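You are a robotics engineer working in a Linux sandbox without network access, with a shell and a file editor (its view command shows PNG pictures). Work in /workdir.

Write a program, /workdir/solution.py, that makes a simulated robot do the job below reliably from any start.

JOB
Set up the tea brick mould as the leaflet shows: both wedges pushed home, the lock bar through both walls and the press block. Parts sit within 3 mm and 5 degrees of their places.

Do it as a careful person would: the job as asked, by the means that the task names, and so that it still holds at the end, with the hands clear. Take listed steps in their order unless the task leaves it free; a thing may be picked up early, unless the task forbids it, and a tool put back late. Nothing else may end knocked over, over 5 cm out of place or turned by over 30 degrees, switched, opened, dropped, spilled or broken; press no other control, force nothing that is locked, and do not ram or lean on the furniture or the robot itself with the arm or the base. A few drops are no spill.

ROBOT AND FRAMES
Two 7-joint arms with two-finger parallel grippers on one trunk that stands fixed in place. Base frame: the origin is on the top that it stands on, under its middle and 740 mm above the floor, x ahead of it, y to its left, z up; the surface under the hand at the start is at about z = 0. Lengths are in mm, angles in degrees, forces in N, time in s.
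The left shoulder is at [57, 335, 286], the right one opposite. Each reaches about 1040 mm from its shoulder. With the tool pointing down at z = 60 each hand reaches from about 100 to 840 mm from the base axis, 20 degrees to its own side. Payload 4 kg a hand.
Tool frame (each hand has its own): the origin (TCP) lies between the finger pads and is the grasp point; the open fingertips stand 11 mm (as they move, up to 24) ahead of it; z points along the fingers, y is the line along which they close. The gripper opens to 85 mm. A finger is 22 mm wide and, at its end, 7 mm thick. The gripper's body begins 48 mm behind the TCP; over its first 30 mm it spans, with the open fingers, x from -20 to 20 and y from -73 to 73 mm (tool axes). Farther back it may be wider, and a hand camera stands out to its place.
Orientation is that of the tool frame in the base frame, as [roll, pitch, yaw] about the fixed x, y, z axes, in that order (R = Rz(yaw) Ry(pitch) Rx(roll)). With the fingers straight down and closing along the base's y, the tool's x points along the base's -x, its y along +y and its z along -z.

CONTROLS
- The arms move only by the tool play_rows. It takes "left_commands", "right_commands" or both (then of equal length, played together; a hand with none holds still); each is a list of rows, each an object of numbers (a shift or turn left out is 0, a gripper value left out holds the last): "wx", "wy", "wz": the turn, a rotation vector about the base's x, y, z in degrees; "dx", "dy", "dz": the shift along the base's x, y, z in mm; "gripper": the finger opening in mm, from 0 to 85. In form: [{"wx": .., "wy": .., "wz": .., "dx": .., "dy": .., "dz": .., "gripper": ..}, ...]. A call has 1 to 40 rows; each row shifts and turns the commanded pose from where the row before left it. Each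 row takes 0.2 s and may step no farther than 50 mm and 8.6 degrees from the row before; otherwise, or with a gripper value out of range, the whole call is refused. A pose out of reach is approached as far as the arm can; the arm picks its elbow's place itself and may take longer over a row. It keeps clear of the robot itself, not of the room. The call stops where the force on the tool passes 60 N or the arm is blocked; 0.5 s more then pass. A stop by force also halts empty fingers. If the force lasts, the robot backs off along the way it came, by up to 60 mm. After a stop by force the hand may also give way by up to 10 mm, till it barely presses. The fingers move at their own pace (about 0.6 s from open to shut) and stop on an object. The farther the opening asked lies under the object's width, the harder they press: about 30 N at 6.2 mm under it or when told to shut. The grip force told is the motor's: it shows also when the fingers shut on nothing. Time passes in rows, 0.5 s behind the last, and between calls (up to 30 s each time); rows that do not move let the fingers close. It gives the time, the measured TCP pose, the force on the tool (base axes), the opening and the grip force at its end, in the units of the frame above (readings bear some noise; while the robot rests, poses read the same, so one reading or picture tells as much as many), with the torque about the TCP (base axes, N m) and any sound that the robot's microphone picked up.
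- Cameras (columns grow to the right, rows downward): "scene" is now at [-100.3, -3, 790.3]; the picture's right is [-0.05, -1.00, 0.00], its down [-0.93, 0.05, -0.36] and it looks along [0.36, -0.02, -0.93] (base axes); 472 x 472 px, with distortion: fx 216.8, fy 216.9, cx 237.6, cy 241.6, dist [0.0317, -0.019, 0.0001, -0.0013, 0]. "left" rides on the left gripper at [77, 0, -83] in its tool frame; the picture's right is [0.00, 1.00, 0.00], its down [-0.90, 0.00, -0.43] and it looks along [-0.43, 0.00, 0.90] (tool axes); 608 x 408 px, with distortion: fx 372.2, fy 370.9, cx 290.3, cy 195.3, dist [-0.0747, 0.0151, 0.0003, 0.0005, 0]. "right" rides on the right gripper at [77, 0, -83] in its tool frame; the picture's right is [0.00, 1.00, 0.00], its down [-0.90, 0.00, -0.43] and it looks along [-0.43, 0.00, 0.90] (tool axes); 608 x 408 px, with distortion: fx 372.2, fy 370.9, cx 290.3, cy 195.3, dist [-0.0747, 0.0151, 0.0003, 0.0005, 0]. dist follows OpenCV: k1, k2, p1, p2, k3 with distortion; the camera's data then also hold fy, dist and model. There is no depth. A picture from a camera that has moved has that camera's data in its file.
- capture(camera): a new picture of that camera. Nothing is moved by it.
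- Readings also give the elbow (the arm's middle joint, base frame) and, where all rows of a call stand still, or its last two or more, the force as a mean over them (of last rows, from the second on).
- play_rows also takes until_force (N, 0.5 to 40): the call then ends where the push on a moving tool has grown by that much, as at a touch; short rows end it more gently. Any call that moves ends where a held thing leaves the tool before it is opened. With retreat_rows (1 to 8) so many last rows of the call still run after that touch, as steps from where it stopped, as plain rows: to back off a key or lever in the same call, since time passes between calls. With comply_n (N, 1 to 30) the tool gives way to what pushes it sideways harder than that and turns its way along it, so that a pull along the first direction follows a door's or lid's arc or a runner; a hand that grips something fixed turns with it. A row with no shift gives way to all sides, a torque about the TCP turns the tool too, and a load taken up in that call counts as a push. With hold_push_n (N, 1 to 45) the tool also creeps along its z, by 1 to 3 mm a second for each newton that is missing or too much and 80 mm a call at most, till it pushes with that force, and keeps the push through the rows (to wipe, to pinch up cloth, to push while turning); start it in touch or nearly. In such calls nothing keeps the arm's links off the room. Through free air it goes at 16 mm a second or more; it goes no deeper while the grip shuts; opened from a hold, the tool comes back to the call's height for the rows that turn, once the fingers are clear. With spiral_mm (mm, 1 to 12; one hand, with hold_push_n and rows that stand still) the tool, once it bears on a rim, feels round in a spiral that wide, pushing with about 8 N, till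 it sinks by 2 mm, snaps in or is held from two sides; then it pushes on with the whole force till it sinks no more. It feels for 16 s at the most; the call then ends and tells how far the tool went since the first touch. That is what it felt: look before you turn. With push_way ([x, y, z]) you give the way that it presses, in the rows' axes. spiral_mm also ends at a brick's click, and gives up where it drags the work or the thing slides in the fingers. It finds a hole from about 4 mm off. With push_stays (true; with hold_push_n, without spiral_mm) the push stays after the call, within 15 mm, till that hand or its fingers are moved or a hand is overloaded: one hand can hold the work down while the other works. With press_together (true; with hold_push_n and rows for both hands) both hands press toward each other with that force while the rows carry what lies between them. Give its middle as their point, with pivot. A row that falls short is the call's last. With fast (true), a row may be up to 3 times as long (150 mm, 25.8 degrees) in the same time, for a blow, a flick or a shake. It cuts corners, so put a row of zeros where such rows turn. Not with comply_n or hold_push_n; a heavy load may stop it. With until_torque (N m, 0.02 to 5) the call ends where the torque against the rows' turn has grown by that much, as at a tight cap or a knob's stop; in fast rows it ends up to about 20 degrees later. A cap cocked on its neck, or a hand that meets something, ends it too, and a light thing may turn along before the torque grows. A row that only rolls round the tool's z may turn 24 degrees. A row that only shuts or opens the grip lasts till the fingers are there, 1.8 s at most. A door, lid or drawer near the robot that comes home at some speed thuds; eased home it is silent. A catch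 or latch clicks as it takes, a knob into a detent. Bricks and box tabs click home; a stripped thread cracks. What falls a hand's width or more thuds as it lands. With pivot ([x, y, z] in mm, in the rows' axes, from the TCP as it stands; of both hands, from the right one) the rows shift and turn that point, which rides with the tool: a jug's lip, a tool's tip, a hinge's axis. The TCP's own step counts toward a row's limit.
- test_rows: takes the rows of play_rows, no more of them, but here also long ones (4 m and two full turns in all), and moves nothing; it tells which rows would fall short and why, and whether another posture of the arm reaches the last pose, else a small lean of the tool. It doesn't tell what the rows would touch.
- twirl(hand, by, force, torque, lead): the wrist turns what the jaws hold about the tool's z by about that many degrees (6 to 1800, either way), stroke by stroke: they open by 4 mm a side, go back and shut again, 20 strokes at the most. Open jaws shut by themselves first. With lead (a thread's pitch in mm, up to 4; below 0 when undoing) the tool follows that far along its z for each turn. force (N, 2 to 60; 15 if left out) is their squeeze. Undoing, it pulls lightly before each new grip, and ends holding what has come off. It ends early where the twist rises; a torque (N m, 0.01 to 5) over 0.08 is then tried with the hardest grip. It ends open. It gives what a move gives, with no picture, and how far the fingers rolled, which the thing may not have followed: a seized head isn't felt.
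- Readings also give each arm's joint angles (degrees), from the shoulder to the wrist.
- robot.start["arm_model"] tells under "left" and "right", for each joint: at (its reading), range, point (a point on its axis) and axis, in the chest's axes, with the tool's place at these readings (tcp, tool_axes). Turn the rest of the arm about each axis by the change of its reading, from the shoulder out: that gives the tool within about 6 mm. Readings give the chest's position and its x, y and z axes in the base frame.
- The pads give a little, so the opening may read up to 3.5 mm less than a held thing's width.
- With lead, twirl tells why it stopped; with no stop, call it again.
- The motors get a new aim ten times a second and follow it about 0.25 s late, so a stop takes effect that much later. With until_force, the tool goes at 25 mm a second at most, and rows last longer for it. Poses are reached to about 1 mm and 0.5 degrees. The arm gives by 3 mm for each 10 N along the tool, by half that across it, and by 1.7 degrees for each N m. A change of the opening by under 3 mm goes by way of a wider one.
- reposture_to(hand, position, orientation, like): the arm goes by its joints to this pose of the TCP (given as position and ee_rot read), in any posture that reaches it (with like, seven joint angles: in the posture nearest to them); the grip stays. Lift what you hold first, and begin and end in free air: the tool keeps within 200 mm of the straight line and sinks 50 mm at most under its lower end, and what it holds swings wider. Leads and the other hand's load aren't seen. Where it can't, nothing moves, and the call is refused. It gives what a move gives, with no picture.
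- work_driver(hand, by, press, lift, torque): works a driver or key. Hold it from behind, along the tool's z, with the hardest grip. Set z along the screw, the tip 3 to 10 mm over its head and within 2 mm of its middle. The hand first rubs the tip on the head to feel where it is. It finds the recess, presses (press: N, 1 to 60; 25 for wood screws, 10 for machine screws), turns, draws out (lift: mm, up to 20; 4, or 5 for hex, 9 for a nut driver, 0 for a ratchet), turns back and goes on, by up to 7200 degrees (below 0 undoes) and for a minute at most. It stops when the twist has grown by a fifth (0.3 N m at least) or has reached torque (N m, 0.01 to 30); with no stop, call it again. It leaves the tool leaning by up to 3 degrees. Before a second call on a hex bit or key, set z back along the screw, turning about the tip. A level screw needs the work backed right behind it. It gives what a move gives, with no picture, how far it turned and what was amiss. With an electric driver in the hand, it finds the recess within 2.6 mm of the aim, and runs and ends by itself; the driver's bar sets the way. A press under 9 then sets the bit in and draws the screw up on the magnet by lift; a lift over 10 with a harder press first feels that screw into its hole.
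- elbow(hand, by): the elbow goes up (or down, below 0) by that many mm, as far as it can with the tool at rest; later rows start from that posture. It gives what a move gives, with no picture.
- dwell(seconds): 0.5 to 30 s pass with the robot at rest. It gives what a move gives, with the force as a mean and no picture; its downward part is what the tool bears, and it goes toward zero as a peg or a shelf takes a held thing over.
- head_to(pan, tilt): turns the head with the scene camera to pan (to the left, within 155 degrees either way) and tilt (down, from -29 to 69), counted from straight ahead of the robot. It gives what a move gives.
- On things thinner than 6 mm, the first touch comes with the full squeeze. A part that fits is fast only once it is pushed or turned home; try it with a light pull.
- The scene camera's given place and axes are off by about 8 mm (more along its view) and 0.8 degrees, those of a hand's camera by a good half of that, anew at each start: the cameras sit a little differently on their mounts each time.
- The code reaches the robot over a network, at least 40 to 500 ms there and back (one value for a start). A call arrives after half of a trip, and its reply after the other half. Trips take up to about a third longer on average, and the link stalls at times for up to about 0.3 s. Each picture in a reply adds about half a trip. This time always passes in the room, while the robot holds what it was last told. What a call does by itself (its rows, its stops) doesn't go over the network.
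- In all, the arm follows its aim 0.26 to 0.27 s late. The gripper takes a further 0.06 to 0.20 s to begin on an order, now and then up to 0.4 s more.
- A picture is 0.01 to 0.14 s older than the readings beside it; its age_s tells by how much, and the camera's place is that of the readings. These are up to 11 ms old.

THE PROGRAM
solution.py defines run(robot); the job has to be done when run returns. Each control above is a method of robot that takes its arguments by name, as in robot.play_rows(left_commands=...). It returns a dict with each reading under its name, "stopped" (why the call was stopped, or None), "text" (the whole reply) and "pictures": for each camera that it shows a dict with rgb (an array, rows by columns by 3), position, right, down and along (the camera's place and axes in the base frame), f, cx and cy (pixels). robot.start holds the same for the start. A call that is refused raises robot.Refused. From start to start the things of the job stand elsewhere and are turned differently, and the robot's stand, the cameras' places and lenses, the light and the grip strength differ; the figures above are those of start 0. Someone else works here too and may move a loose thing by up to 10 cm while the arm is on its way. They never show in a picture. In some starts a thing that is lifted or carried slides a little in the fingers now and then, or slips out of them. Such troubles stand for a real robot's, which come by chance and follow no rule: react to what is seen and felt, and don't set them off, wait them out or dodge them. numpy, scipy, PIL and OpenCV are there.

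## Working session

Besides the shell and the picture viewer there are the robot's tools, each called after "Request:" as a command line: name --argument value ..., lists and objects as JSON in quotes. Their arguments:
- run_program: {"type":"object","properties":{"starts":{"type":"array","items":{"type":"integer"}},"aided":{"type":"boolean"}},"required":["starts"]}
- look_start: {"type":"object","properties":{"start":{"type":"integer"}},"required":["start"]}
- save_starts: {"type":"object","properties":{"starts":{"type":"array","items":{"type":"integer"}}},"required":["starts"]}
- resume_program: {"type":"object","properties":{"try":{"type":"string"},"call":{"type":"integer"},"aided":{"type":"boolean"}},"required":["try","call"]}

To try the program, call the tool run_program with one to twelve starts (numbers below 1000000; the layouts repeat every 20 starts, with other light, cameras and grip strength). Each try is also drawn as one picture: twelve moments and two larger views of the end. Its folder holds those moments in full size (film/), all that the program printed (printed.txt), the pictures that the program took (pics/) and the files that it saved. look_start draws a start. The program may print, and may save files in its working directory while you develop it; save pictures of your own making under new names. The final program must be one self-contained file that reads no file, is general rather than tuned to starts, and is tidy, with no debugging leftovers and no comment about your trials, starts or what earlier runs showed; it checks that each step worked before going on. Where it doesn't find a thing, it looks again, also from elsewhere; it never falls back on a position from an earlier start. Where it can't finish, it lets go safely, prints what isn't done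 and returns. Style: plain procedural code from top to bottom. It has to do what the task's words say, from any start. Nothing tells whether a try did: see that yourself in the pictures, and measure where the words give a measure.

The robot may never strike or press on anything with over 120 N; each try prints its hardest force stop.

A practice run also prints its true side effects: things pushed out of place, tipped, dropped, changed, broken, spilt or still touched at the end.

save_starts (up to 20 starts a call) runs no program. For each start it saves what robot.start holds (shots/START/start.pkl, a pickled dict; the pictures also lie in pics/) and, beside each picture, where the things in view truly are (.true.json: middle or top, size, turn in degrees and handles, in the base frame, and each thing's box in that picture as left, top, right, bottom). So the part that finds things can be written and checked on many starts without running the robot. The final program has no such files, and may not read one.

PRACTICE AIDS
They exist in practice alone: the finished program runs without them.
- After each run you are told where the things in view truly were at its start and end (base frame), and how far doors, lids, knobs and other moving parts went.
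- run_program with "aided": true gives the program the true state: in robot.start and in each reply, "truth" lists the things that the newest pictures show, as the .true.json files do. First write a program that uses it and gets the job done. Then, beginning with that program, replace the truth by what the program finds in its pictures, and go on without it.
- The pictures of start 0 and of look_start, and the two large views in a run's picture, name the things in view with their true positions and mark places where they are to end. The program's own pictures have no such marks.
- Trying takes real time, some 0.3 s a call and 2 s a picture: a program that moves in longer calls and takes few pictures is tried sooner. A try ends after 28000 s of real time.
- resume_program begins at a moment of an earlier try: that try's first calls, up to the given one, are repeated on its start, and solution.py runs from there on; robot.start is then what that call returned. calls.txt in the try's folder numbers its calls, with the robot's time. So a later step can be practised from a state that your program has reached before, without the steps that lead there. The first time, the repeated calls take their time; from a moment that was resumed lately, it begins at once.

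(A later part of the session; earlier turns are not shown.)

```bash
cd /workdir && cat src/c_find.py src/f_plan.py
```

```text
# ---------------------------------------------------------------- finding things by colour and outline

# Colour against the mat's, in logarithms: the range of red over blue, of green over both, and of brightness.
COLOURS = {'mat': ((-0.09, 0.09), (-0.03, 0.025), (-1.0, 0.22)),
           'paper': ((0.14, 0.45), (-0.05, 0.04), (0.05, 1.2)),
           'bed': ((0.05, 0.36), (0.035, 0.12), (-1.6, -0.1)),
           'plate': ((0.55, 1.25), (0.115, 0.24), (-0.7, 0.8)),
           'long wall': ((0.4, 1.0), (-0.035, 0.035), (-1.3, 0.3)),
           'short wall': ((0.4, 1.0), (-0.035, 0.035), (-1.3, 0.3)),
           'wedge': ((0.1, 0.95), (-0.17, -0.045), (-1.7, 0.3)),
           'press block': ((0.45, 1.0), (0.04, 0.115), (-0.8, 0.6)),
           'lock bar': ((0.14, 0.45), (-0.04, 0.03), (-0.4, 1.0))}
CELL = 5
FLOOR_PLAN = np.stack(np.meshgrid(np.arange(-100, 760, CELL), np.arange(-1000, 1000, CELL), [TABLE], indexing='ij'), -1)[:, :, 0]


def colour_share(view, name):
    """For each pixel, from 0 to 1, how well it has the named colour. The bluest large area is the mat."""
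    if 'tones' not in view:
        red, green, blue = np.log(view['image'] + 4).transpose(2, 0, 1)
        tones = np.stack([red - blue, green - (red + blue) / 2, green], -1)
        lit = tones[green > np.log(70)]
        mat = lit[abs(lit[:, 0] - np.percentile(lit[:, 0], 15)) < 0.06]
        view['tones'] = (tones - np.median(mat, axis=0)).astype(np.float16)
    if name not in view:
        low, high = np.transpose(COLOURS[name])
        beyond = np.maximum(low - view['tones'], view['tones'] - high) / (0.06, 0.015, 0.15)
        view[name] = np.clip(1 - beyond.max(2), 0, 1).astype(np.float16)
    return view[name].astype(np.float32)


def point_at(view, pixel, height):
    """The point at that height which the camera sees at the pixel."""
    flat = cv2.undistortPoints(np.array([[(pixel - view['middle']) / view['focal']]]), np.eye(3), view['distortion'])
    camera = camera_of(view)
    sight = camera[:3, :3] @ [*flat[0, 0], 1]
    return camera[:3, 3] + sight * (height - camera[2, 3]) / sight[2]


def outline(view, thing, corner, size):
    """Masks of the thing and of a ring around it, in a window of the picture."""
    mask = np.zeros(size, np.uint8)
    pixels = project(view, apply(thing['pose'], SHAPES[thing['kind']]['corners'])) - corner
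    for solid in np.round(pixels * 16).astype(np.int32).reshape(-1, 8, 2):
        cv2.fillConvexPoly(mask, cv2.convexHull(solid), 1, shift=4)
    return mask, cv2.dilate(mask, np.ones((9, 9), np.uint8)) - mask


def best_outline(view, likeness, kind, pixel, yaws):
    """Near the pixel, the yaw and pixel at which the outline of an upright part fits best, and how well."""
    shape = SHAPES[kind]
    place = point_at(view, pixel, shape['centre'][2])
    scale = view['focal'][0] / (camera_of(view)[2, 3] - 60)
    radius = int(scale * 1.1 * shape['radius']) + 6
    slack = radius // 3
    u, v = np.clip(pixel, 0, np.array(likeness.shape[::-1]) - 1)
    window = np.pad(likeness, radius + slack)[v:, u:][:2 * (radius + slack) + 1, :2 * (radius + slack) + 1]
    results = []
    for yaw in yaws:
        thing = dict(kind=kind, pose=frame(*place[:2], 0, yaw) @ shape['rests'][0])
        mask, ring = outline(view, thing, pixel - radius, (2 * radius + 1,) * 2)
        pattern = (mask / (mask.sum() + 1) - 0.7 * ring / (ring.sum() + 1)).astype(np.float32)
        _, score, _, shift = cv2.minMaxLoc(cv2.matchTemplate(window, pattern, cv2.TM_CCORR))
        results.append((score, yaw, np.add((u - slack, v - slack), shift)))
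    return max(results, key=lambda result: result[0])


def guesses(view, kind, known):
    """Rough poses, with their merit, at which that kind of part may stand on a patch of its colour."""
    shape = SHAPES[kind]
    colour = colour_share(view, kind)
    likeness = (colour + 1 - colour_share(view, 'mat')) / 2
    for thing in known:
        colour[outline(view, thing, (0, 0), colour.shape)[0] > 0] = 0
    patches = (cv2.GaussianBlur(colour, (0, 0), 3 if kind == 'bed' else 1.2) > 0.45).astype(np.uint8)
    _, _, stats, middles = cv2.connectedComponentsWithStats(patches)
    size = np.sort(np.ptp(shape['corners'], axis=0)) * view['focal'][0] / camera_of(view)[2, 3]
    fitting = (stats[:, 4] > 0.35 * size[0] * size[2]) & (stats[:, 2:4].max(1) < 2.5 * norm(size))
    found = []
    for middle in middles[1:][fitting[1:]]:
        score, yaw, pixel = best_outline(view, likeness, kind, middle.astype(int), range(0, 360, 12))
        if score > 0.35:
            score, yaw, pixel = best_outline(view, likeness, kind, pixel, range(yaw - 9, yaw + 10, 3))
            x, y, _ = point_at(view, pixel, shape['centre'][2])
            found.append((score, frame(x, y, 0, yaw) @ shape['rests'][0]))
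    return found


def looks_right(views, thing):
    """How well, in its best picture, a thing has its own colour inside its outline and the mat around it."""
    best = 0
    for view in views:
        if in_picture(view, project(view, centre_of(thing)[None]))[0]:
            mask, ring = outline(view, thing, (0, 0), view['image'].shape[:2])
            own, around = (colour_share(view, name)[area > 0].sum() / (area.sum() + 1)
                           for name, area in ((thing['kind'], mask), ('mat', ring)))
            best = max(best, min(1, own / 0.5) * min(1, around / 0.7) ** 2)
    return best


def own_colour(views, thing, others):
    """The share of a thing's visible surface that has its own colour, in its best picture."""
    points, best = surface_of(thing), 0
    for view in views:
        lifted = points + 0.5 * unit(camera_of(view)[:3, 3] - points)
        u, v = np.round(project(view, lifted[in_sight(view, [thing, *without(others, thing)], lifted)])).astype(int).T
        best = max(best, colour_share(view, thing['kind'])[v, u].sum() / (len(u) + 3))
    return best


def fit_either_way(views, thing, others, reach=0):
    """Fit a thing that stands on the table, also turned by half a turn if its two sides differ; tell how well it agrees.

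    The evidence for the way it faces adds up from one look to the next.
    """
    results, others = [], without(others, thing)
    for yaw in (0, 180) if thing['kind'] in ('long wall', 'wedge') else (0,):
        trial = dict(thing, pose=thing['pose'] @ frame(yaw=yaw))
        fit(views, [trial], ON_TABLE, others, reach=reach)
        results.append((evidence(views, trial, others) + (0 if yaw else thing['facing']), trial['pose']))
    thing['pose'] = max(results, key=lambda result: result[0])[1]
    thing['facing'] = np.ptp([result[0] for result in results])
    return agreement(views, thing, others)


def find(views, kind, known, least=0.58):
    """A thing of that kind that stands free on the mat and is not among the known ones; None if there is none."""
    rough = sorted((guess for view in views for guess in guesses(view, kind, known)), key=lambda guess: -guess[0])
    found = []
    for _, pose in rough[:20]:
        thing = dict(kind=kind, pose=pose, facing=0)
        if not any(overlaps(thing, other) for other in known):
            thing['score'] = fit_either_way(views, thing, known) * looks_right(views, thing)
            found.append(thing)
    found = [thing for thing in found if thing['score'] > least and not any(overlaps(thing, other) for other in known)]
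    return max(found, key=lambda thing: thing['score'], default=None)


def map_table(views):
    """Note where the mat is bare, and put a steep ramp on the front edge of every leaflet."""
    cells = FLOOR_PLAN.reshape(-1, 3)
    bare, paper = np.zeros((2, *FLOOR_PLAN.shape[:2]), bool)
    for view in views:
        pixels = project(view, cells)
        seen = in_picture(view, pixels).reshape(bare.shape)
        pixels = pixels.reshape(*bare.shape, 2)
        bare |= seen & (sample(colour_share(view, 'mat'), pixels) > 0.6)
        paper |= seen & (sample(colour_share(view, 'paper'), pixels) > 0.6)
    wider_than_a_part = ndimage.binary_opening(~bare, np.ones((15, 15)))
    paper = cv2.morphologyEx(paper.astype(np.uint8), cv2.MORPH_CLOSE, np.ones((13, 13), np.uint8))
    paper = cv2.morphologyEx(paper & wider_than_a_part, cv2.MORPH_OPEN, np.ones((7, 13), np.uint8))
    paper[FLOOR_PLAN[..., 0] < 300] = 0
    columns = np.flatnonzero(paper.any(0))[::2]
    feet = FLOOR_PLAN[paper.argmax(0)[columns], columns] - (CELL / 2, 0, 0)
    ramp = [(0.5 * height, 0, height) for height in range(0, 280, 12)]
    STATE.update(bare=bare, leaflets=(feet[:, None] + ramp).reshape(-1, 3))


def map_strangers():
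    """Note where the mat is covered by something other than the known things."""
    known = np.vstack([surface_of(thing) for thing in STATE['things']])
    covered = FLOOR_PLAN[ndimage.binary_opening(~STATE['bare'], np.ones((3, 3)))][:, :2]
    STATE['occupied'] = covered[KDTree(known[:, :2]).query(covered)[0] > 30]


# ---------------------------------------------------------------- finding a part that has fallen

def lattice(low, high, spacing):
    return np.stack(np.meshgrid(*map(np.arange, low, high, [spacing] * 3), indexing='ij'), -1)


def colour_votes(view, kind, known, cells):
    """For each cell of space, from -1 to 1, how well the picture shows an unknown part of that kind there."""
    colour = colour_share(view, kind)
    fresh = np.ones(colour.shape, bool)
    for thing in known:
        if COLOURS[thing['kind']] == COLOURS[kind]:
            fresh &= outline(view, thing, (0, 0), colour.shape)[0] == 0
    size = np.sort(np.ptp(SHAPES[kind]['corners'], axis=0)) * view['focal'][0] / (camera_of(view)[2, 3] - 100)
    _, patches, stats, _ = cv2.connectedComponentsWithStats((fresh & (colour > 0.5)).astype(np.uint8))
    fresh &= (patches == 0) | (stats[patches, 4] < 3 * size[1] * size[2])
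    by_pixel = colour * np.where(fresh, 2, 1.1) - 1
    votes = np.zeros(cells.shape[:3], np.float32)
    for layer, points in zip(votes, cells.reshape(len(cells), -1, 3)):
        seen = in_sight(view, known, points)
        u, v = np.round(project(view, points[seen])).astype(int).T
        layer.flat[seen] = by_pixel[v, u]
    return votes


def skin(kind, random):
    """Random points just under the surface of a part, from its centre, and the outward normals there."""
    shape = SHAPES[kind]
    points = random.uniform(shape['corners'].min(0), shape['corners'].max(0), (3000, 3))
    normals = sum(np.outer(~inside(kind, points + 2 * way), way) for way in [*np.eye(3), *-np.eye(3)])
    keep = np.flatnonzero(inside(kind, points) & normals.any(1))[:150]
    return points[keep] - shape['centre'], normals[keep]


def likely_poses(views, kind, known, spot):
    """Poses near a spot in which a part covers most of its colour, the best first: random ones climb, and the worst drop out."""
    random, shape = np.random.default_rng(0), SHAPES[kind]
    reach = 1.3 * shape['radius'] + 30
    cells = lattice((*spot[:2] - reach, TABLE - 2), spot + reach, 3)
    votes = np.stack([colour_votes(view, kind, known, cells) for view in views], -1)
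    votes[[0, -1]] = votes[:, [0, -1]] = votes[:, :, [0, -1]] = -2
    for thing in known:
        for layer, points in zip(votes, apply(inv(thing['pose']), cells)):
            layer[inside(thing['kind'], points.reshape(-1, 3), 1).reshape(layer.shape[:2])] = -2
    points, normals = skin(kind, random)
    sights = unit(np.array([camera_of(view)[:3, 3] - spot for view in views]))
    chances = np.maximum(votes.mean(3).ravel(), 1e-4) ** 2
    places = random.choice(cells.reshape(-1, 3), 5000, p=chances / chances.sum())
    turns, merits = Rotation.random(len(places), random).as_matrix(), np.full(len(places), -np.inf)
    for stride in np.geomspace(20, 1, 100):
        new_places = places + random.normal(0, stride / 3, places.shape)
        new_turns = Rotation.from_rotvec(random.normal(0, stride, places.shape), degrees=True).as_matrix() @ turns
        filled = (new_places[:, None] + points @ new_turns.swapaxes(1, 2) - cells[0, 0, 0]) / 3
        x, y, z = np.clip(filled + 0.5, 0, np.array(cells.shape[:3]) - 1).astype(int).transpose(2, 0, 1)
        new_merits = (votes[x, y, z] * abs(normals @ (sights @ new_turns).swapaxes(1, 2))).sum((1, 2))
        better = new_merits > merits
        places[better], turns[better], merits[better] = new_places[better], new_turns[better], new_merits[better]
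        keep = np.argsort(-merits)[:int(0.965 * len(merits))]
        places, turns, merits = places[keep], turns[keep], merits[keep]
    poses = np.tile(np.eye(4), (len(places), 1, 1))
    poses[:, :3, :3], poses[:, :3, 3] = turns, places - turns @ shape['centre']
    return poses


def turned_over(kind):
    """The turns of a part, in its own frame, after which it fills about the same box."""
    corners = SHAPES[kind]['corners']
    size, middle = np.ptp(corners, axis=0), frame(*(corners.min(0) + corners.max(0)) / 2)
    return [moved(middle, 0, turn.as_rotvec(degrees=True)) @ inv(middle) for turn in Rotation.create_group('O')
            if abs(abs(turn.apply(size)) - size).max() < 3]


def best_of(views, kind, known, poses):
    """Fit a part freely from each of these poses; give the one that the pictures bear out best."""
    things = [dict(kind=kind, pose=pose, facing=8) for pose in poses]
    for thing in things:
        fit(views, [thing], ADRIFT, known, widths=(8, 5, 3, 2, 1.5))
    return max(things, key=lambda thing: evidence(views, thing, known) * min(1, own_colour(views, thing, known) / 0.5))


def find_anyhow(views, kind, known, spot):
    """The part of that kind near a spot, however it lies and whatever it rests on; None if there is none."""
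    poses = []
    for pose in likely_poses(views, kind, known, spot):
        if all(max(map(norm, difference(pose, other))) > 8 for other in poses):
            poses.append(pose)
    thing = best_of(views, kind, known, poses[:25])
    poses = [thing['pose'] @ turn for turn in turned_over(kind)]
    if kind in ('short wall', 'lock bar'):  # alike on all sides, so whichever side is up is the top
        poses = [max(poses, key=lambda pose: pose[2, 2])]
    thing = best_of(views, kind, known, poses)
    thing['score'] = agreement(views, thing, known) * min(1, own_colour(views, thing, known) / 0.3)
    return thing if thing['score'] > 0.6 and evidence(views, thing, known) > 30 else None


# ---------------------------------------------------------------- choosing a grip

# Ways to hold each kind of part: the axis along which the fingers close, its width there, and spots for the fingertips.
HOLDS = {'plate': [(1, 52.4, [(x, 0, 7) for x in (0, -20, 20)]), (2, 10.6, [(x, 0, 5.3) for x in (-25, 0, 25)])],
         'long wall': [(1, 14.8, [(x, 0, 54) for x in (0, -24, 24)] + [(x, 0, 18) for x in (-24, 24)]),
                       (2, 71.8, [(x, 0, 35.9) for x in (-45, -24, 0, 24, 45)])],
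         'short wall': [(1, 11.9, [(x, 0, 25) for x in (0, -8, 8)] + [(x, 0, 18) for x in (-21, 21)]),
                        (0, 62.6, [(0, 0, 22)]), (2, 35.8, [(x, 0, 17.9) for x in (-18, 0, 18)])],
         'wedge': [(0, 39.8, [(0, y, 30) for y in (4, 6, 8, 11, 14)] + [(0, -1, 24), (0, -2, 10)]), (1, 15.8, [(0, 0, 28)]),
                   (2, 37.8, [(0, -2.5, 18.9)])],
         'press block': [(1, 13.7, [(x, 0, 48) for x in (0, -20, 20)]), (1, 52.4, [(x, 0, 6.7) for x in (0, -25, 25)]),
                         (2, 61.8, [(x, 0, 30.9) for x in (-20, 20)])],
         'lock bar': [(axis, 9.9, [(x, 0, 5) for x in (-20, 20)]) for axis in (1, 2)]}
# Where each kind of part sits on the bed, on one side or at one end; the other is half a turn away.
SEATS = {'plate': frame(z=15.4), 'long wall': frame(0, 34.5, 10.3), 'short wall': frame(48.2, 0, 18.2, 90),
         'wedge': frame(0, 50.4, 18.2), 'press block': frame(z=40.6), 'lock bar': frame(z=61.8, yaw=90)}
LEANS = sorted({*range(-70, 71, 10), -25, 25})
HOVER = 78
# How the open hand may come at a part: its roll about the fingertips, and by how much it is wider than the part.
ROOMY, TIGHT = [(0, 16)], [(0, 16), (5, 16), (-5, 16), (0, 9), (10, 16), (-10, 16)]
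# Where the hand has no room to go lower, it lets a wedge go this far over its seat, with the thin end in the pocket.
WEDGE_SHORT = 14
# How far out of its seat the bar is when it comes down beside the mould, and when the hand takes its second grip.
BAR_START, BAR_REGRIP = 116, 38


def seats_for(kind):
    """The goals on the bed that a part of this kind may still go to. The bar may slide in from either side."""
    seats = [frame(yaw=turn) @ SEATS[kind] for turn in (0, 180)]
    if kind == 'short wall':
        seats += [seat @ frame(yaw=180) for seat in seats]
    taken = [part['seat'][:2, 3] for part in seated(kind)]
    sides = (1, -1) if kind == 'lock bar' else (0,)
    shorts = (0, WEDGE_SHORT) if kind == 'wedge' else (0,)
    return [dict(seat=seat, pose=the_bed()['pose'] @ seat @ frame(y=short / 12), side=side, short=short, cost=short / 3)
            for seat, side, short in itertools.product(seats, sides, shorts)
            if all(norm(seat[:2, 3] - place) > 5 for place in taken)]


def free_places(thing):
    """Goals on bare spots of the mat where a part can be set down, to be gripped afresh."""
    spots = FLOOR_PLAN[::3, ::3][STATE['bare'][::3, ::3]][:, :2]
    around = obstacles('left', thing)
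    room = KDTree(np.vstack([around[around[:, 2] < 140, :2], STATE['occupied']])).query(spots)[0]
    reach = norm(SHAPES[thing['kind']]['corners'][:, :2], axis=1).max()
    goals = []
    for ideal in ((380, 0), (400, 300), (400, -300)):
        costs = norm(spots - ideal, axis=1) / 100 + np.maximum(0, 110 - room) / 15 + 100 * (room < reach + 12)
        if costs.min() < 100:
            goals += [dict(pose=frame(*spots[costs.argmin()], 0, yaw) @ rest, cost=costs.min() / 3, dead_end=0)
                      for rest, yaw in itertools.product(SHAPES[thing['kind']]['rests'], range(0, 360, 30))]
    return goals


def turns_needed(kind, pose):
    """How many quarter turns in the hand it takes to stand a resting part upright."""
    up = pose[2, :3]
    if up[2] > 0.9:
        return 0
    return 1 if abs(up[2]) < 0.5 and any(axis < 2 and abs(up[axis]) < 0.5 for axis, _, _ in HOLDS[kind]) else 2


def grips(kind, pose):
    """Tool poses, in the frame of a resting part, that come at it from above; the part's width there; their costs."""
    found = []
    for axis, width, spots in HOLDS[kind]:
        closing, downward = np.eye(3)[axis], -pose[2, :3]
        if abs(downward @ closing) > 0.72:
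            continue
        downward = unit(downward - closing * (downward @ closing))
        for spot, sign, lean in itertools.product(spots, (1, -1), LEANS):
            grip = frame(*spot)
            grip[:3, :3] = np.transpose([np.cross(sign * closing, downward), sign * closing, downward])
            grip = grip @ frame(pitch=lean)
            lever = norm(np.cross(spot - SHAPES[kind]['centre'], downward))
            for depth in (10, 6, 3, 0, -3, -6)[:6 if turns_needed(kind, pose) else 4]:
                tool = backed(grip, finger_reach(width) - depth)
                area = inside(kind, apply(tool, pad_points(width))).sum()
                if area > 60:
                    found.append((tool, width, lever / 15 - depth / 8 + 100 / area))
    return map(np.array, zip(*found))


def way_in(kind, goal, grip):
    """Poses that the tool goes through as it brings a part to a goal, from the outside in."""
    if goal.get('side'):
        poses = [goal['pose'] @ frame(goal['side'] * out) @ grip for out in (BAR_START, 2 * BAR_REGRIP, BAR_REGRIP)]
        return [raised(poses[0], 45), *poses]
    top = 80 if 'seat' not in goal else {'plate': 65, 'long wall': 80, 'press block': 55}.get(kind, 78)
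    return [raised(goal['pose'] @ grip, rise) for rise in np.maximum((top, 25, 10, 0), goal.get('short', 0))]


def taking_pose(pose, plan):
    """Where the tool takes the part: at the grip, but rolled about the fingertips if there is little room."""
    reach = finger_reach(plan['width'])
    return pose @ plan['grip'] @ frame(z=reach, roll=plan['roll']) @ frame(z=-reach)


def failures(hand, tools):
    """How often the hand has had no success at about this tool pose, or at each of many."""
    return sum(norm((tools - failed) * (60, 60, 60, 1), axis=(-2, -1)) < 22 for failed in STATE['failed'][hand])


def can_take(thing, pose, plan, around):
    """Whether the open hand gets to that grip, and closes, without touching anything else."""
    own = np.insert(apply(pose, SHAPES[thing['kind']]['surface']), 3, 0, axis=1)
    tool, width = taking_pose(pose, plan), plan['width']
    pads = [apply(inv(pose) @ tool, pad_points(width) + (0, side * (width / 2 - 4), 0)) for side in (1, -1)]
    return (clearance(tool, width, around) > 0 and clearance(pose @ plan['grip'], width + 4, own) > 0
            and all(clearance(backed(tool, distance), plan['opening'], around) > 0 for distance in (0.7, 25, 50, HOVER))
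            and clearance(raised(tool, 45), width, around) > 0 and leeway(plan['hand'], tool) > 0
            and all(inside(thing['kind'], pad).sum() > 55 for pad in pads))


def plans(thing, pose, goals, approaches):
    """For each goal that a part at this pose can be brought to in one grip, the best plan; the best first."""
    kind = thing['kind']
    all_grips, widths, grip_costs = grips(kind, pose)
    options, most_lean = [], 55 if approaches is ROOMY else 72
    for hand in HANDS:
        tools = pose @ all_grips
        slack = np.min([leeway(hand, poses) for poses in (tools, backed(tools, HOVER), raised(tools, 45))], axis=0)
        misses = failures(hand, tools)
        for number, goal in enumerate(goals):
            way = way_in(kind, goal, all_grips)
            least = np.min([slack, leeway(hand, way[0]), leeway(hand, way[-1])], axis=0)
            lean = np.degrees(np.arccos(np.clip(-np.maximum(tools[:, 2, 2], way[-1][:, 2, 2]), -1, 1)))
            costs = goal['cost'] + grip_costs + 2 * misses + lean / 10 + np.maximum(0, 20 - least) / 5
            possible = np.flatnonzero((least > 0) & (lean < most_lean) & (misses < 4))
            options += [(costs[index], hand, index, number) for index in possible]
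    around = {hand: obstacles(hand, thing) for hand in HANDS}
    takes, reached = {}, set()
    for cost, hand, index, number in sorted(options):
        if (hand, index) not in takes:
            tries = [dict(thing=thing, hand=hand, grip=all_grips[index], width=widths[index], roll=roll,
                          opening=min(widths[index] + spare, 85)) for roll, spare in approaches]
            takes[hand, index] = next((plan for plan in tries if can_take(thing, pose, plan, around[hand])), None)
        plan, goal = takes[hand, index], goals[number]
        if plan and number not in reached and all(clearance(tool, plan['width'] + spare, around[hand]) > 0
                                                  for spare in (7, 0) for tool in way_in(kind, goal, plan['grip'])[::-1]):
            reached.add(number)
            yield dict(plan, goal=goal, cost=cost)


def first_carry(thing, pose, carries, places, approaches):
    """The plan for the first of so many carries that take a part from this pose to a seat; None if there is none."""
    kind = thing['kind']
    if turns_needed(kind, pose) >= carries:
        return None
    if carries == 1:
        return next(plans(thing, pose, seats_for(kind), approaches), None)
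    goals = [goal for goal in places if max(turns_needed(kind, goal['pose']), goal['dead_end']) < carries - 1]
    for plan in plans(thing, pose, goals, approaches):
        if first_carry(thing, plan['goal']['pose'], carries - 1, places, approaches):
            return plan
        plan['goal']['dead_end'] = carries - 1
    return None


def loose_parts(kind):
    """The parts of this kind that may be taken next, the nearest to the mould first; only that one if it lies on the mould."""
    def distance(thing):
        return norm((centre_of(thing) - centre_of(the_bed()))[:2])

    parts = sorted((thing for thing in STATE['things'] if thing['kind'] == kind and is_loose(thing)), key=distance)
    if not parts:
        raise Setback(f'no loose {kind} is to be seen')
    return parts[:1] if distance(parts[0]) < 110 else parts


def next_carry(choices):
    """The best plan for any of these parts: straight to its seat, or else by way of the table. None if there is none."""
    for carries, approaches in ((1, ROOMY), (1, TIGHT), (2, ROOMY), (3, ROOMY), (2, TIGHT), (3, TIGHT), (4, TIGHT)):
        found = [first_carry(thing, thing['pose'], carries, free_places(thing), approaches) for thing in choices]
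        if any(found):
            return min(filter(None, found), key=lambda plan: plan['cost'])
    return None


def can_carry(plan):
    """Whether there are free ways for the hand to the part, and for the part, once lifted, to its goal."""
    hand, thing, grip = plan['hand'], plan['thing'], plan['grip']
    tool, end = taking_pose(thing['pose'], plan), way_in(thing['kind'], plan['goal'], grip)[0]
    return bool(route(hand, backed(tool, HOVER), plan['opening'], start=parking_pose(hand))
                and route(hand, end, plan['width'], dict(thing=thing, in_hand=inv(grip)), raised(tool, 45)))


def carry_aside(thing):
    """A plan that takes the loose part which hems this one in the most to a free place. None if there is none."""
    footprint = KDTree(surface_of(thing)[:, :2])

    def room(other):
        points = surface_of(other)
        return (footprint.query(points[:, :2])[0] - points[:, 2]).min()

    for other in sorted((other for other in without(STATE['things'], thing) if is_loose(other) and room(other) < 15), key=room):
        goals = [dict(goal, cost=goal['cost'] + 3 * turns_needed(other['kind'], goal['pose']))
                 for goal in free_places(other) if footprint.query(goal['pose'][:2, 3])[0] > 150]
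        if plan := next(plans(other, other['pose'], goals, TIGHT), None):
            return plan
    return None


def ways_out(thing):
    """Headings and shifts along which a part can slide; those that leave it most in the open come first."""
    own, others = surface_of(thing), without(STATE['things'], thing)
    tree = KDTree(np.vstack([obstacles('left', thing)[:, :3], np.insert(STATE['occupied'], 2, 10, axis=1)]))
    options = []
    for angle in range(0, 360, 5):
        heading = frame(*centre_of(thing)[:2], 0, angle)
        for length in range(5, 105, 5):
            shift = length * heading[:3, 0]
            if any(overlaps(dict(thing, pose=moved(thing['pose'], shift)), other) for other in others):
                break
            if length % 20 == 0:
                options.append((length / 12 - np.minimum(tree.query(own + shift)[0], 50).mean(), heading, shift))
    return [option[1:] for option in sorted(options, key=lambda option: option[0])]


def pushes(thing):
    """Ways to move a part into the open with the shut fingertips, from behind it or else from on top of it.

    Each is the hand, the tool pose, the shift, and whether it is a drag from on top.
    """
    own = surface_of(thing)
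    around = {hand: obstacles(hand, thing) for hand in HANDS}
    for heading, shift in ways_out(thing):
        local = apply(inv(heading), own)
        lane, top = local[abs(local[:, 1]) < 16], local[norm(local[:, :2], axis=1) < 18, 2].max()
        rear = lane[lane[:, 0] < lane[:, 0].min() + 8]
        heights = np.arange(lane[:, 2].min() + 2, rear[:, 2].max() - 3, 4)
        tips = [(frame(rear[:, 0].min() - 16, 0, height + 11 * np.sin(np.radians(lean)), pitch=-lean) @ frame(yaw=yaw), False)
                for height, lean, yaw in itertools.product(heights, (20, 0, 40), (0, 180))]
        tips += [(frame(0, aside, top + 2, yaw), True) for aside in (0, 5, -5) for yaw in (90, 270, 0, 180)]
        for (tip, drag), hand in itertools.product(tips, HANDS):
            tool = backed(heading @ tip @ DOWN, finger_reach(0))
            way = [backed(tool, distance) for distance in (0, 25, 50, HOVER)]
            way += [moved(tool, share * shift) for share in (0.25, 0.5, 0.75, 1)]
            if (not failures(hand, tool) and leeway(hand, np.array(way)).min() > 0
                    and all(clearance(pose, 0, around[hand]) > 0 for pose in way)):
                yield hand, tool, shift + 5 * heading[:3, 0], drag
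```

```bash
cd /workdir && cat src/g_steps.py
```

```text
# ---------------------------------------------------------------- picking and seating

# How far a held part may be off if it has kept its place in the fingers, if it has slid down, and if it was pushed about.
HELD_FAST, SLID, PUSHED = (0.2, 0.3, 0.1, 0.1, 0.1, 0.4), (0.2, 0.3, 4, 0.2, 4, 0.4), (4, 0.3, 4, 0.2, 8, 0.4)
# Heights over the seat at which a part first meets a narrow gap, the highest first.
ENTRIES = {'plate': (2.7,), 'long wall': (7.8,), 'short wall': (64,), 'wedge': (20,), 'press block': (41.5, 13.5)}
# Where to try next, in mm across the way in, when a part does not enter.
SEARCH = [(0, 0), (0, 0), (0.8, 0), (-0.8, 0), (0, 0.8), (0, -0.8), (0, 0), (0.9, 0.9), (-0.9, -0.9), (0.9, -0.9), (-0.9, 0.9),
          (1.6, 0), (-1.6, 0), (0, 1.6), (0, -1.6)]
BAR_SEARCH = [(0, 0), (0, 3), (0, -3), (0, 6), (3, 0), (-3, 0), (0, -6), (0, 9)]


def close_on(hand, kind, width):
    set_fingers(hand, 0)
    if not -4.5 < reading(hand, 'opening') - width < 1.3 + width / 30:
        raise Setback(f'the fingers did not close on the {kind}')


def let_go(hand):
    set_fingers(hand, STATE['load'].pop(hand)['width'] + 7)


def rise(hand, height):
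    line_to(hand, raised(tool_of(hand), height), 5, until_force=12)


def come_down(hand, tool, kind):
    """Bring the open fingers from over a part down round it."""
    for distance in (HOVER - 15, 4, 0):
        if line_to(hand, backed(tool, distance), 5, until_force=6) and distance:
            raise Setback(f'the fingers met something on their way to the {kind}')


def pick(plan):
    """Take the part and lift it. Returns False, with the hand still open, if it lies otherwise than was planned for."""
    hand, thing, width = plan['hand'], plan['thing'], plan['width']
    planned = thing['pose']
    make_way_for(hand)
    travel(hand, backed(taking_pose(planned, plan), HOVER), plan['opening'])
    views = [look(hand)]
    if planned[2, 2] > 0.999 and planned[2, 3] < 2:
        fit_either_way(views, thing, STATE['things'], 24)
    else:
        fit(views, [thing], (1.5, 1.5, 0.2, 0.2, 0.2, 1.5), STATE['things'])
    if agreement(views, thing, STATE['things']) < 0.5:
        raise Setback(f"the {thing['kind']} is not where it was")
    if max(map(norm, difference(planned, thing['pose']))) > 5:
        return False
    tool = taking_pose(thing['pose'], plan)
    come_down(hand, tool, thing['kind'])
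    close_on(hand, thing['kind'], width)
    shift, turn = difference(np.eye(4), inv(tool) @ tool_of(hand))
    in_hand = inv(plan['grip'] @ frame(shift[0], 0, shift[2], pitch=turn[1]))
    STATE['load'][hand] = dict(thing=thing, width=width, in_hand=in_hand, gripped=in_hand, origin=thing['pose'])
    rise(hand, 45)
    return True


def check_load(hand, view):
    """Measure how the part sits in the fingers; tell how well the picture bears that out.

    The part is taken to sit as it was gripped unless another pose fits the picture clearly better.
    """
    load, tool, results = STATE['load'][hand], view['tool'], []
    others = without(STATE['things'], load['thing'])
    level = frame(yaw=np.degrees(np.arctan2(-tool[0, 1], tool[1, 1])))
    for start, spread, reach, handicap in (('gripped', HELD_FAST, 0, 0), ('in_hand', HELD_FAST, 0, 0.04),
                                           ('in_hand', SLID, 16, 0.08), ('in_hand', PUSHED, 24, 0.2)):
        trial = dict(load['thing'], pose=tool @ load[start])
        fit([view], [trial], spread, others, axes=level, reach=reach)
        score = agreement([view], trial, others)
        results.append((score - handicap, score, trial['pose']))
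    _, score, load['thing']['pose'] = max(results, key=lambda result: result[0])
    load['in_hand'] = inv(tool) @ load['thing']['pose']
    return score


def check_mould(view):
    """Measure where the bed and the parts in it are; tell how well the picture bears that out.

    Where only slivers of the bed are in view, it keeps its pose and the long walls speak for it.
    """
    bed, things = the_bed(), STATE['things']
    witnesses = seated('long wall')
    if len(visible_edges(view, bed, things)[0]) > 25:
        witnesses = [bed]
        fit([view], [bed], (3, 3, 0.02, 0.01, 0.01, 2), things, widths=(4, 2, 1.5))
        if agreement([view], bed, things) < 0.6:
            fit([view], [bed], ON_TABLE, things, reach=30)
    fit([view], bed['parts'], IN_SEAT, things, axes=bed['pose'], widths=(3, 2, 1.5))
    return max((agreement([view], thing, things) for thing in witnesses), default=0)


def on_bed(thing, point):
    return apply(inv(the_bed()['pose']) @ thing['pose'], np.array(point, float))


def aim(kind, seat):
    """The seat, in the base frame, adjusted to where the parts around it really are."""
    seat = seat.copy()
    walls = sorted(seated('long wall'), key=lambda wall: on_bed(wall, (0, 0, 0))[1])
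    if kind == 'short wall':
        grooves = [[on_bed(wall, (x, -2.5, 72)) for x in (-48.2, 48.2)] for wall in walls]
        near, far = (max(pair, key=lambda groove: groove[0] * seat[0, 3]) for pair in grooves)
        seat = moved(seat, 0, (0, 0, np.degrees(np.arctan2(near[0] - far[0], far[1] - near[1]))))
        seat[:2, 3] = (near + far)[:2] / 2
    elif kind == 'wedge':
        face = on_bed(walls[int(seat[1, 3] > 0)], (0, 7.4, 35))[1]
        seat[1, 3] = face + np.sign(face) * 8.5
    elif kind == 'press block':
        seat[0, 3] = np.mean([on_bed(wall, (0, 0, 36))[0] for wall in seated('short wall')])
        seat[1, 3] = np.mean([on_bed(wall, (0, 0, 72))[1] for wall in walls])
    elif kind == 'lock bar':
        near, far = (on_bed(wall, (0, 0, 57.15)) for wall in walls)
        seat = moved(seat, 0, (0, 0, np.degrees(np.arctan2(near[0] - far[0], far[1] - near[1]))))
        seat[0, 3] = (near + far)[0] / 2
    return the_bed()['pose'] @ seat


def take_aim(hand, seat):
    """Look at the mould and the held part; give the tool pose that has the part in its seat."""
    view, load = look(hand), STATE['load'][hand]
    if check_load(hand, view) < 0.4:
        raise Setback(f"the {load['thing']['kind']} has shifted in the fingers")
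    if check_mould(view) < 0.5:
        raise Setback('the bed is not where it was')
    return aim(load['thing']['kind'], seat) @ inv(load['in_hand'])


def height_over(hand, pose):
    return tool_of(hand)[2, 3] - pose[2, 3]


def lower_into_seat(hand, kind, goal):
    """Bring the held part down through each narrow gap, feeling its way; tell whether it is surely all the way down."""
    home = take_aim(hand, goal['seat'])
    outward = goal['pose'][:3, 1] * (kind == 'wedge')
    line_to(hand, moved(raised(home, height_over(hand, home) - 3), 2.5 * outward), 4, until_force=5)
    for entry in ENTRIES[kind]:
        line_to(hand, moved(raised(home, entry + 4), 2.5 * outward), 4, until_force=5)
        for offset in SEARCH:
            home = moved(take_aim(hand, goal['seat']), the_bed()['pose'][:3, :2] @ offset + 1.2 * outward)
            line_to(hand, raised(home, entry + 2), 1, until_force=4)
            line_to(hand, raised(home, entry - 5), 1, until_force=4)
            if height_over(hand, home) < max(entry - 2.5, 1.3):
                break
            rise(hand, 4)
        else:
            raise Setback(f'the {kind} does not go in')
    if goal['short']:
        return False
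    home = moved(home, -1.2 * outward)
    if height_over(hand, home) > 5:
        line_to(hand, raised(home, 3), 4, until_force=8)
    line_to(hand, raised(home, -5), 1, until_force=6)
    if height_over(hand, home) > 8:
        raise Setback(f'the {kind} does not come down to its seat')
    return height_over(hand, home) < 1.5


def push_home(hand, part, force):
    """Press on top of a part with the shut fingertips, and feel that it has gone all the way down."""
    seat, around = aim(part['kind'], part['seat']), obstacles(hand, part)
    length, width, top = SHAPES[part['kind']]['corners'].max(0)
    tool = inv(seat) @ tool_of(hand)
    tool[1:3, 3] = -finger_reach(0) * tool[1:3, 2]
    tool[0, 3] = np.clip(tool[0, 3], -20, 20) - finger_reach(0) * tool[0, 2]
    for offset in range(18):
        pads = apply(tool, pad_points(0)) + (0, offset, 0)
        over = (abs(pads[:, :2]) < (length, width)).all(1)
        home = seat @ moved(tool, (0, offset, top + 0.5 - pads[over, 2].min(initial=20)))
        if clearance(raised(home, -1), 0, around) > 0.3:
            break
    line_to(hand, raised(home, height_over(hand, home)))
    set_fingers(hand, 0)
    line_to(hand, raised(home, WEDGE_SHORT + 4), 5, until_force=5)
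    line_to(hand, raised(home, -14), 2, until_force=force)
    line_to(hand, raised(home, 4), 3)
    line_to(hand, raised(home, -4), 1, until_force=4)
    if abs(height_over(hand, home)) > 2.5:
        raise Setback(f"the {part['kind']} does not go home")
    rise(hand, 60)


def thread_bar(hand, goal):
    """Slide the held bar through the near wall and the block, the hand giving way to the holes."""
    home = take_aim(hand, goal['seat'])
    outward = aim('lock bar', goal['seat'])[:3, 0] * goal['side']
    across = np.transpose([np.cross(outward, (0, 0, 1)), (0, 0, 1)])
    for offset in BAR_SEARCH:
        line_to(hand, moved(home, BAR_START * outward + across @ offset), 4, until_force=5)
        line_to(hand, moved(home, BAR_REGRIP * outward + across @ offset), 3, until_force=6, comply_n=1)
        out = difference(home, tool_of(hand))[0] @ outward
        if out < BAR_REGRIP + 6:
            return
        line_to(hand, moved(tool_of(hand), (BAR_START - out) * outward), 4, comply_n=1)
    raise Setback('the lock bar does not go in')


def second_grip(plan, bar):
    """The tool pose that takes the threaded bar by its end, and by how much the bar is still off centre."""
    seat = aim('lock bar', plan['goal']['seat'])
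    rest = seat[:3, 0] * (seat[:3, 0] @ difference(seat, bar['pose'])[0])
    return moved(seat @ frame(plan['goal']['side'] * BAR_REGRIP) @ plan['grip'], rest), rest


def centre_bar(plan):
    """Take the threaded bar by its end and push it on, till it stands out equally from both walls."""
    hand, bar = plan['hand'], seated('lock bar')[0]
    make_way_for(hand)
    for _ in range(5):
        travel(hand, backed(second_grip(plan, bar)[0], HOVER), plan['width'] + 8)
        view = look(hand)
        if check_mould(view) < 0.4 or check_seat([view], bar) < 0.45:
            raise Setback('the lock bar is not to be seen in the mould')
        tool, rest = second_grip(plan, bar)
        if norm(rest) < 1.5:
            return
        come_down(hand, tool, 'lock bar')
        close_on(hand, 'lock bar', plan['width'])
        start = tool_of(hand)
        line_to(hand, moved(start, -rest), 3, until_force=8, comply_n=1)
        bar['pose'] = moved(bar['pose'], unit(rest) * (unit(rest) @ difference(start, tool_of(hand))[0]))
        set_fingers(hand, plan['width'] + 8)
        line_to(hand, backed(tool_of(hand), HOVER), 5, until_force=12)
    raise Setback('the lock bar does not go through')


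def set_down(hand, pose):
    """Stand the held part on the table at that pose, and leave it there."""
    load = STATE['load'][hand]
    travel(hand, raised(pose, 80) @ inv(load['in_hand']))
    check_load(hand, look(hand))
    tool = pose @ inv(load['in_hand'])
    if not line_to(hand, raised(tool, 5), 5, until_force=4):
        line_to(hand, raised(tool, -6), 1, until_force=3)
    let_go(hand)
    load['thing']['pose'] = pose
    STATE['dropped'].add(load['thing']['kind'])
    top = apply(pose, SHAPES[load['thing']['kind']]['corners'])[:, 2].max()
    rise(hand, max(70, top + 45 - tool[2, 3]))


def carry(plan):
    """Take the part just picked to its goal. Tell whether it is seated now."""
    hand, thing, goal, kind = plan['hand'], plan['thing'], plan['goal'], plan['thing']['kind']
    if 'seat' not in goal:
        set_down(hand, goal['pose'])
        return False
    travel(hand, way_in(kind, goal, plan['grip'])[0])
    down = thread_bar(hand, goal) if kind == 'lock bar' else lower_into_seat(hand, kind, goal)
    let_go(hand)
    rise(hand, 60)
    thing['seat'] = goal['seat']
    if kind != 'lock bar':
        thing['pose'] = aim(kind, goal['seat'])
        if kind == 'wedge' or not down:
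            push_home(hand, thing, 28 if kind == 'wedge' else 10)
        view = look(hand)
        if check_mould(view) < 0.4 or (kind != 'wedge' and check_seat([view], thing) < 0.45):
            raise Setback(f'the {kind} is not to be seen in its seat')
    the_bed()['parts'].append(thing)
    return True


def push_clear(thing):
    """Push a part that leaves the fingers no room out into the open."""
    for hand, tool, shift, drag in itertools.islice(pushes(thing), 1):
        STATE['failed'][hand].append(tool)
        STATE['dropped'].add(thing['kind'])
        make_way_for(hand)
        travel(hand, backed(tool, HOVER), 7)
        set_fingers(hand, 0)
        come_down(hand, tool, thing['kind'])
        if drag:
            play(hand, pause(8) + rows_between(tool, moved(tool, shift), 3), hold_push_n=5, until_force=14)
        else:
            line_to(hand, moved(tool, shift), 3, until_force=7)
            line_to(hand, moved(tool_of(hand), -4 * unit(shift)), 3, until_force=7)
        rise(hand, 70)


def seat_part(kind):
    for _ in range(10):
        choices = loose_parts(kind)
        plan = next_carry(choices) or carry_aside(choices[0])
        if not plan:
            push_clear(choices[0])
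            raise Setback(f'the {kind} lay where no grip brings it to its seat')
        STATE['plan'] = plan
        failed = STATE['failed'][plan['hand']]
        failed.append(plan['thing']['pose'] @ plan['grip'])
        if can_carry(plan):
            done = pick(plan) and carry(plan)
            failed.pop()
            if done:
                return
    raise Setback(f'the {kind} does not get to its seat')


# ---------------------------------------------------------------- the job

MOST_ATTEMPTS = 7


def start_high():
    for hand in HANDS:
        line_to(hand, raised(tool_of(hand), 400 - tool_of(hand)[2, 3]), 40)
    for hand in HANDS:
        swing_to(hand, joints_for(hand, overhead_pose(330, 450 * SIDE[hand])))


def free_hands():
    """Put back whatever a hand still holds, and lift both hands clear."""
    for hand in HANDS:
        load = STATE['load'].get(hand)
        if load:
            rise(hand, max(0, 100 - load['thing']['pose'][2, 3]))
            set_down(hand, load['origin'])
        elif tool_of(hand)[2, 3] < 150 or reading(hand, 'opening') < 5:
            set_fingers(hand, reading(hand, 'opening') + 7)
            rise(hand, 70)


def lower_loads():
    """Lower whatever could not be put back till it rests on something, and let go of it there."""
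    for hand in list(STATE['load']):
        line_to(hand, raised(tool_of(hand), -tool_of(hand)[2, 3]), 5, until_force=4)
        let_go(hand)
        rise(hand, 70)


def park_hands():
    for hand in HANDS:
        make_way_for(hand)


def build_mould():
    free_hands()
    if STATE['calibrated']:
        look_again()
    else:
        first_look()
    for kind in ORDER[parts_done():]:
        seat_part(kind)
    centre_bar(STATE['plan'])


def worked(step):
    """Run a step; a setback, a refused call or a measurement that has nothing to go on ends only that step."""
    try:
        step()
    except (Setback, STATE['robot'].Refused, ValueError) as setback:
        print('Setback:', setback)
        return False
    return True


def fresh_state(robot):
    return dict(robot=robot, reply=robot.start, things=[], load={}, leaflets=np.zeros((0, 3)), calibrated=False,
                dropped=set(), failed={hand: [] for hand in HANDS}, aim={hand: np.eye(4) for hand in HANDS})


def run(robot):
    build_shapes()
    STATE.update(fresh_state(robot))
    worked(start_high)
    setbacks = []
    while not worked(build_mould):
        setbacks.append(parts_done())
        if setbacks.count(parts_done()) == MOST_ATTEMPTS:
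            print('Not done:', ', '.join(ORDER[parts_done():]) or 'centring the lock bar')
            break
    else:
        print('The mould is set up.')
    for step in (free_hands, lower_loads, park_hands):
        worked(step)
```

```bash
cd /workdir && ls runs/034_start217 && sed -n 270,285p runs/034_start217/calls.txt | cut -c1-400; cat dev/t19.py; cat runs/034_start217/printed.txt
```

```text
calls.txt
film
film.png
pics
printed.txt
solution.py
270 796.2 s play_rows
271 796.3 s capture
272 800.8 s play_rows
273 803.3 s play_rows
274 805.1 s play_rows
275 809.2 s play_rows
276 813.2 s play_rows
277 815.0 s play_rows
278 824.4 s reposture_to
279 826.3 s play_rows
280 831.9 s reposture_to
281 834.1 s play_rows
282 834.2 s capture
283 835.9 s play_rows
284 839.3 s play_rows
285 840.6 s play_rows
exec(open('/workdir/dev/data.py').read())
import warnings; warnings.simplefilter('ignore')
def six(T): return np.round(np.r_[T[:3, 3], Rotation.from_matrix(T[:3, :3]).as_euler('xyz', degrees=True)])
D=pickle.load(open('runs/029_start97/views.pkl','rb')); STATE.update(D['state'])
L=STATE['leaflets']; print(L[L[:,2]<1][::6,:2].T)
a=np.array([54.6, 42.8, 0, 79.3, 107.3, -32.2, -87.1]); b=np.array([-60.6, 25.3, 0, 60.6, -0.2, 94.3, 1.4])
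around=np.insert(L,3,6,axis=1)
for q in np.linspace(a,b,21):
    p=pose_for('right',q); print(six(p),apply(p,np.array([0,0,-309.4])).round(),round(clearance(p,47,around,56)))
ims=[]
for v in D['views']:
    if v['n']<40 and v['tool'][2,3]>400 and abs(v['tool'][1,3])<500:
        view=make_view(dict(v['pic'],rgb=cv2.imdecode(v['pic']['rgb'],1)),v['hand'],v['tool'],v['opening'])
        im=np.ascontiguousarray(np.clip(view['image'],0,255).astype(np.uint8)[:,:,::-1])
        for q in project(view,L): cv2.circle(im,tuple(q.astype(int)),1,(0,0,255),-1)
        ims.append(im)
ims=ims[:4]
cv2.imwrite('/tmp/a.png',np.vstack([np.hstack(ims[:2]),np.hstack(ims[2:])]))
Setback: the wedge slipped out of the fingers
Setback: the wedge slipped out of the fingers
Setback: the lock bar slipped out of the fingers
Setback: no loose lock bar is to be seen
Setback: the lock bar slipped out of the fingers
Setback: the fingers did not close on the lock bar
Setback: the lock bar lay where no grip brings it to its seat
Setback: the lock bar lay where no grip brings it to its seat
Setback: the lock bar lay where no grip brings it to its seat
Not done: lock bar
```

```bash
cd /workdir && cat dev/debug.py; cat dev/t4.py; cat dev/mkresume.py; cat dev/rest.py
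```

```text
# ======== development only ========
import warnings; warnings.simplefilter('ignore')
import pickle, time, traceback, copy, functools
np.set_printoptions(precision=1, suppress=True, linewidth=300)
_LOG = open('log.txt', 'w'); _VIEWS = []; _N = [0]
def log(*a): print(f"[{_N[0]} {STATE['reply']['time']:.0f}s]", *a, file=_LOG, flush=True)
def _six(T): return np.r_[T[:3, 3], Rotation.from_matrix(T[:3, :3]).as_euler('xyz', degrees=True)]
def _state(): return copy.deepcopy({k: v for k, v in STATE.items() if k not in ('robot', 'reply', 'truth')})
class _Robot:
    def __init__(self, robot): self.r = robot; self.start = robot.start; self.Refused = robot.Refused
    def __getattr__(self, name):
        def f(**kw):
            try: out = getattr(self.r, name)(**kw)
            except self.Refused as e:
                _N[0] += 1; log('   !! REFUSED', name, kw if name != 'play_rows' else '', e); raise
            _N[0] += 1
            if name == 'capture':
                _VIEWS.append(dict(n=_N[0], pic=dict(out['pictures'][kw['camera']], rgb=cv2.imencode('.jpg', out['pictures'][kw['camera']]['rgb'], [cv2.IMWRITE_JPEG_QUALITY, 97, cv2.IMWRITE_JPEG_SAMPLING_FACTOR, cv2.IMWRITE_JPEG_SAMPLING_FACTOR_444])[1]), hand=kw['camera'], tool=tool_of(kw['camera']), opening=reading(kw['camera'], 'opening'), truth=out.get('truth')))
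                STATE['truth'] = out.get('truth')
            elif name != 'test_rows':
                h = kw.get('hand') or ('left' if 'left_commands' in kw else 'right')
                extra = [l for l in out['text'].split('\n') if l.strip() and not l.startswith(('left_', 'right_', 'time', 'chest', 'head', 'truth', 'left joints', 'right joints', 'stopped in row'))]
                st = out['stopped']
                if st and 'the force on the tool changed' in st: st = 'touch'
                if st or extra: log('   !!', name, st, out[h + '_wrist_force'], extra)
            return out
        return f
def _trace(name, show):
    fn = globals()[name]
    def g(*a, **k):
        try: r = fn(*a, **k)
        except Setback as e:
            log(name, 'SETBACK', e); raise
        s = show(r, *a, **k)
        if s: log(name, s)
        return r
    globals()[name] = g
def _snap():
    if _VIEWS: _VIEWS[-1].update(things=[dict(kind=t['kind'], pose=t['pose'].copy(), placed=not is_loose(t)) for t in STATE['things']], mount=dict(STATE['mount']))
    return ''
def _err(h, pose): return np.concatenate(difference(pose, tool_of(h)))
def _onbed(t): return _six(inv(t['seat']) @ inv(the_bed()['pose']) @ t['pose'])
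def _list(): return '\n' + '\n'.join(f"      {t['kind']} {_six(t['pose'])} {t['score']:.2f}" for t in STATE['things'] if 'seat' not in t)
_trace('line_to', lambda r, h, pose, *a, **k: f"{a} {k} err {_err(h, pose)} F {reading(h, 'wrist_force')} op {reading(h, 'opening')}")
_trace('travel', lambda r, h, pose, *a, **k: f"{h} {_six(pose)} dq {np.abs(np.array(reading(h, 'joint angles')) - joints_for(h, pose)).max():.0f}")
_trace('set_fingers', lambda r, h, o: f"{o:.1f} -> {reading(h, 'opening')} grip {reading(h, 'grip_force')} F {reading(h, 'wrist_force')}")
_trace('check_load', lambda r, h, *a: f"{r:.2f} in_hand {_six(STATE['load'][h]['in_hand'])}" + _snap())
_trace('check_mould', lambda r, *a: f"{r:.2f} bed {_six(the_bed()['pose'])[[0, 1, 5]]} " + ' '.join(f"{t['kind'][:2]}{_onbed(t)}" for t in the_bed()['parts'][-2:]) + _snap())
_trace('check_seat', lambda r, v, t: len(v) == 1 and f"{t['kind']} {r:.2f} colour {own_colour(v, t, STATE['things']):.2f} {_onbed(t)}" + _snap())
_trace('find_in_seat', lambda r, v, k: r and f"{k} parts {parts_done()}")
_trace('push_clear', lambda r, t: 'done')
_trace('centre_bar', lambda r, p: 'done')
_trace('first_look', lambda r: _list() + str([np.concatenate(difference(NOMINAL_MOUNT, STATE['mount'][h])) for h in HANDS]) + _snap())
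_trace('look_again', lambda r: _list() + _snap())
_trace('find_mould', lambda r, v: f"{r} {_six(the_bed()['pose'])}")
def _planned(p, choices):
    _STATES[_N[0]] = _state(); kind = choices[0]['kind']
    if not p: return '==== NO PLAN ' + kind + str(_six(choices[0]['pose']))
    return f"==== {kind} {p['hand']} grip {_six(p['grip'])} roll {p['roll']} op {p['opening']:.0f} cost {p['cost']:.1f} " + (f"seat {p['goal']['short']}" if 'seat' in p['goal'] else f"stage {_six(p['goal']['pose'])}")
_STATES = {}
_trace('next_carry', _planned)
_trace('pick', lambda r, p: f"{r}")
_trace('carry', lambda r, p: f"{r}")
_trace('fit_either_way', lambda r, v, t, o, reach=0: reach and f"{t['kind']} {r:.2f} {_six(t['pose'])}" + _snap())
_run = run
def run(robot):
    t0 = time.time()
    try: _run(_Robot(robot))
    except Exception:
        traceback.print_exc(file=_LOG); print('CRASH', traceback.format_exc()[-300:])
    log('real time', time.time() - t0, 'cpu', time.process_time(), 'MB', __import__('resource').getrusage(0).ru_maxrss // 1024); _LOG.close()
    pickle.dump(dict(views=_VIEWS, states=_STATES, state=_state()), open('views.pkl', 'wb'))

def middle_of(thing):
    corners = SHAPES[thing['kind']]['corners']
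    return apply(thing['pose'], (corners.min(0) + corners.max(0)) / 2)
_trace('carry_aside', lambda p, t: f"==== ASIDE " + (f"{p['thing']['kind']} {p['hand']} grip {_six(p['grip'])} to {_six(p['goal']['pose'])}" if p else 'none'))
exec(open('/workdir/dev/data.py').read())
F=pickle.load(open('dev/survey_fit.pkl','rb'))
for n in map(int,sys.argv[1:]):
    views,_,t=survey_data(n); STATE['mount'],things=F[n]
    map_table(views); STATE['things']=things; map_strangers(); things[0]['parts']=[]; assert things[0]['kind']=='bed'
    line=''; t0=time.time()
    for kind in ORDER:
        line+=' '+kind[:2]+':'
        while True:
            p=next_carry(loose_parts(kind))
            if not p:
                line+='NONE'; x=[x for x in things if x['kind']==kind and is_loose(x)][0]; g=seats_for(kind)[0]; x.update(pose=g['pose'],seat=g['seat']); things[0]['parts'].append(x); break
            x=p['thing']; g=p['grip']; a=taking_pose(x['pose'],p); b=way_in(kind,p['goal'],g)[0]
            r=route(p['hand'],b,p['width'],dict(thing=x,in_hand=inv(g)),raised(a,45))
            r0=route(p['hand'],backed(a,HOVER),min(85,p['width']+16),None,parking_pose(p['hand']))
            line+=f"{p['hand'][0]}{p['cost']:.0f}t{np.degrees(np.arccos(-g[2,2])):.0f}"+(' NOROUTE' if r is None else f'h{max(q[0][2,3] for q in r):.0f}/{len(r)}'+(f"R{p['roll']}" if p['roll'] else ''))+(' NOROUTE0' if r0 is None else '')
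            x['pose']=p['goal']['pose']
            if 'seat' in p['goal']: x['seat']=p['goal']['seat']; things[0]['parts'].append(x); break
            line+='>'
    print(n,round(time.time()-t0),line,flush=True)
# usage: mkresume.py RUN CALL BODYFILE  -> solution.py that restores STATE as at that call and runs body()
import sys,pickle,base64,zlib,subprocess
D=pickle.load(open(f'/workdir/runs/{sys.argv[1]}/views.pkl','rb')); st=D['states'][int(sys.argv[2])]
blob=base64.b64encode(zlib.compress(pickle.dumps(st))).decode()
open('/workdir/dev/_resume.py','w').write(f'''

import base64, zlib
def _run(robot):
    build_shapes()
    STATE.update(fresh_state(robot))
    STATE.update(pickle.loads(zlib.decompress(base64.b64decode("{blob}"))))
    _N[0] = {sys.argv[2]}
    body()
'''+open(sys.argv[3]).read())
subprocess.run(['python','/workdir/build.py','debug','_resume'])
def body():
    for _ in range(6):
        if worked(build_mould):
            print('set up'); break
    worked(park_hands)
```

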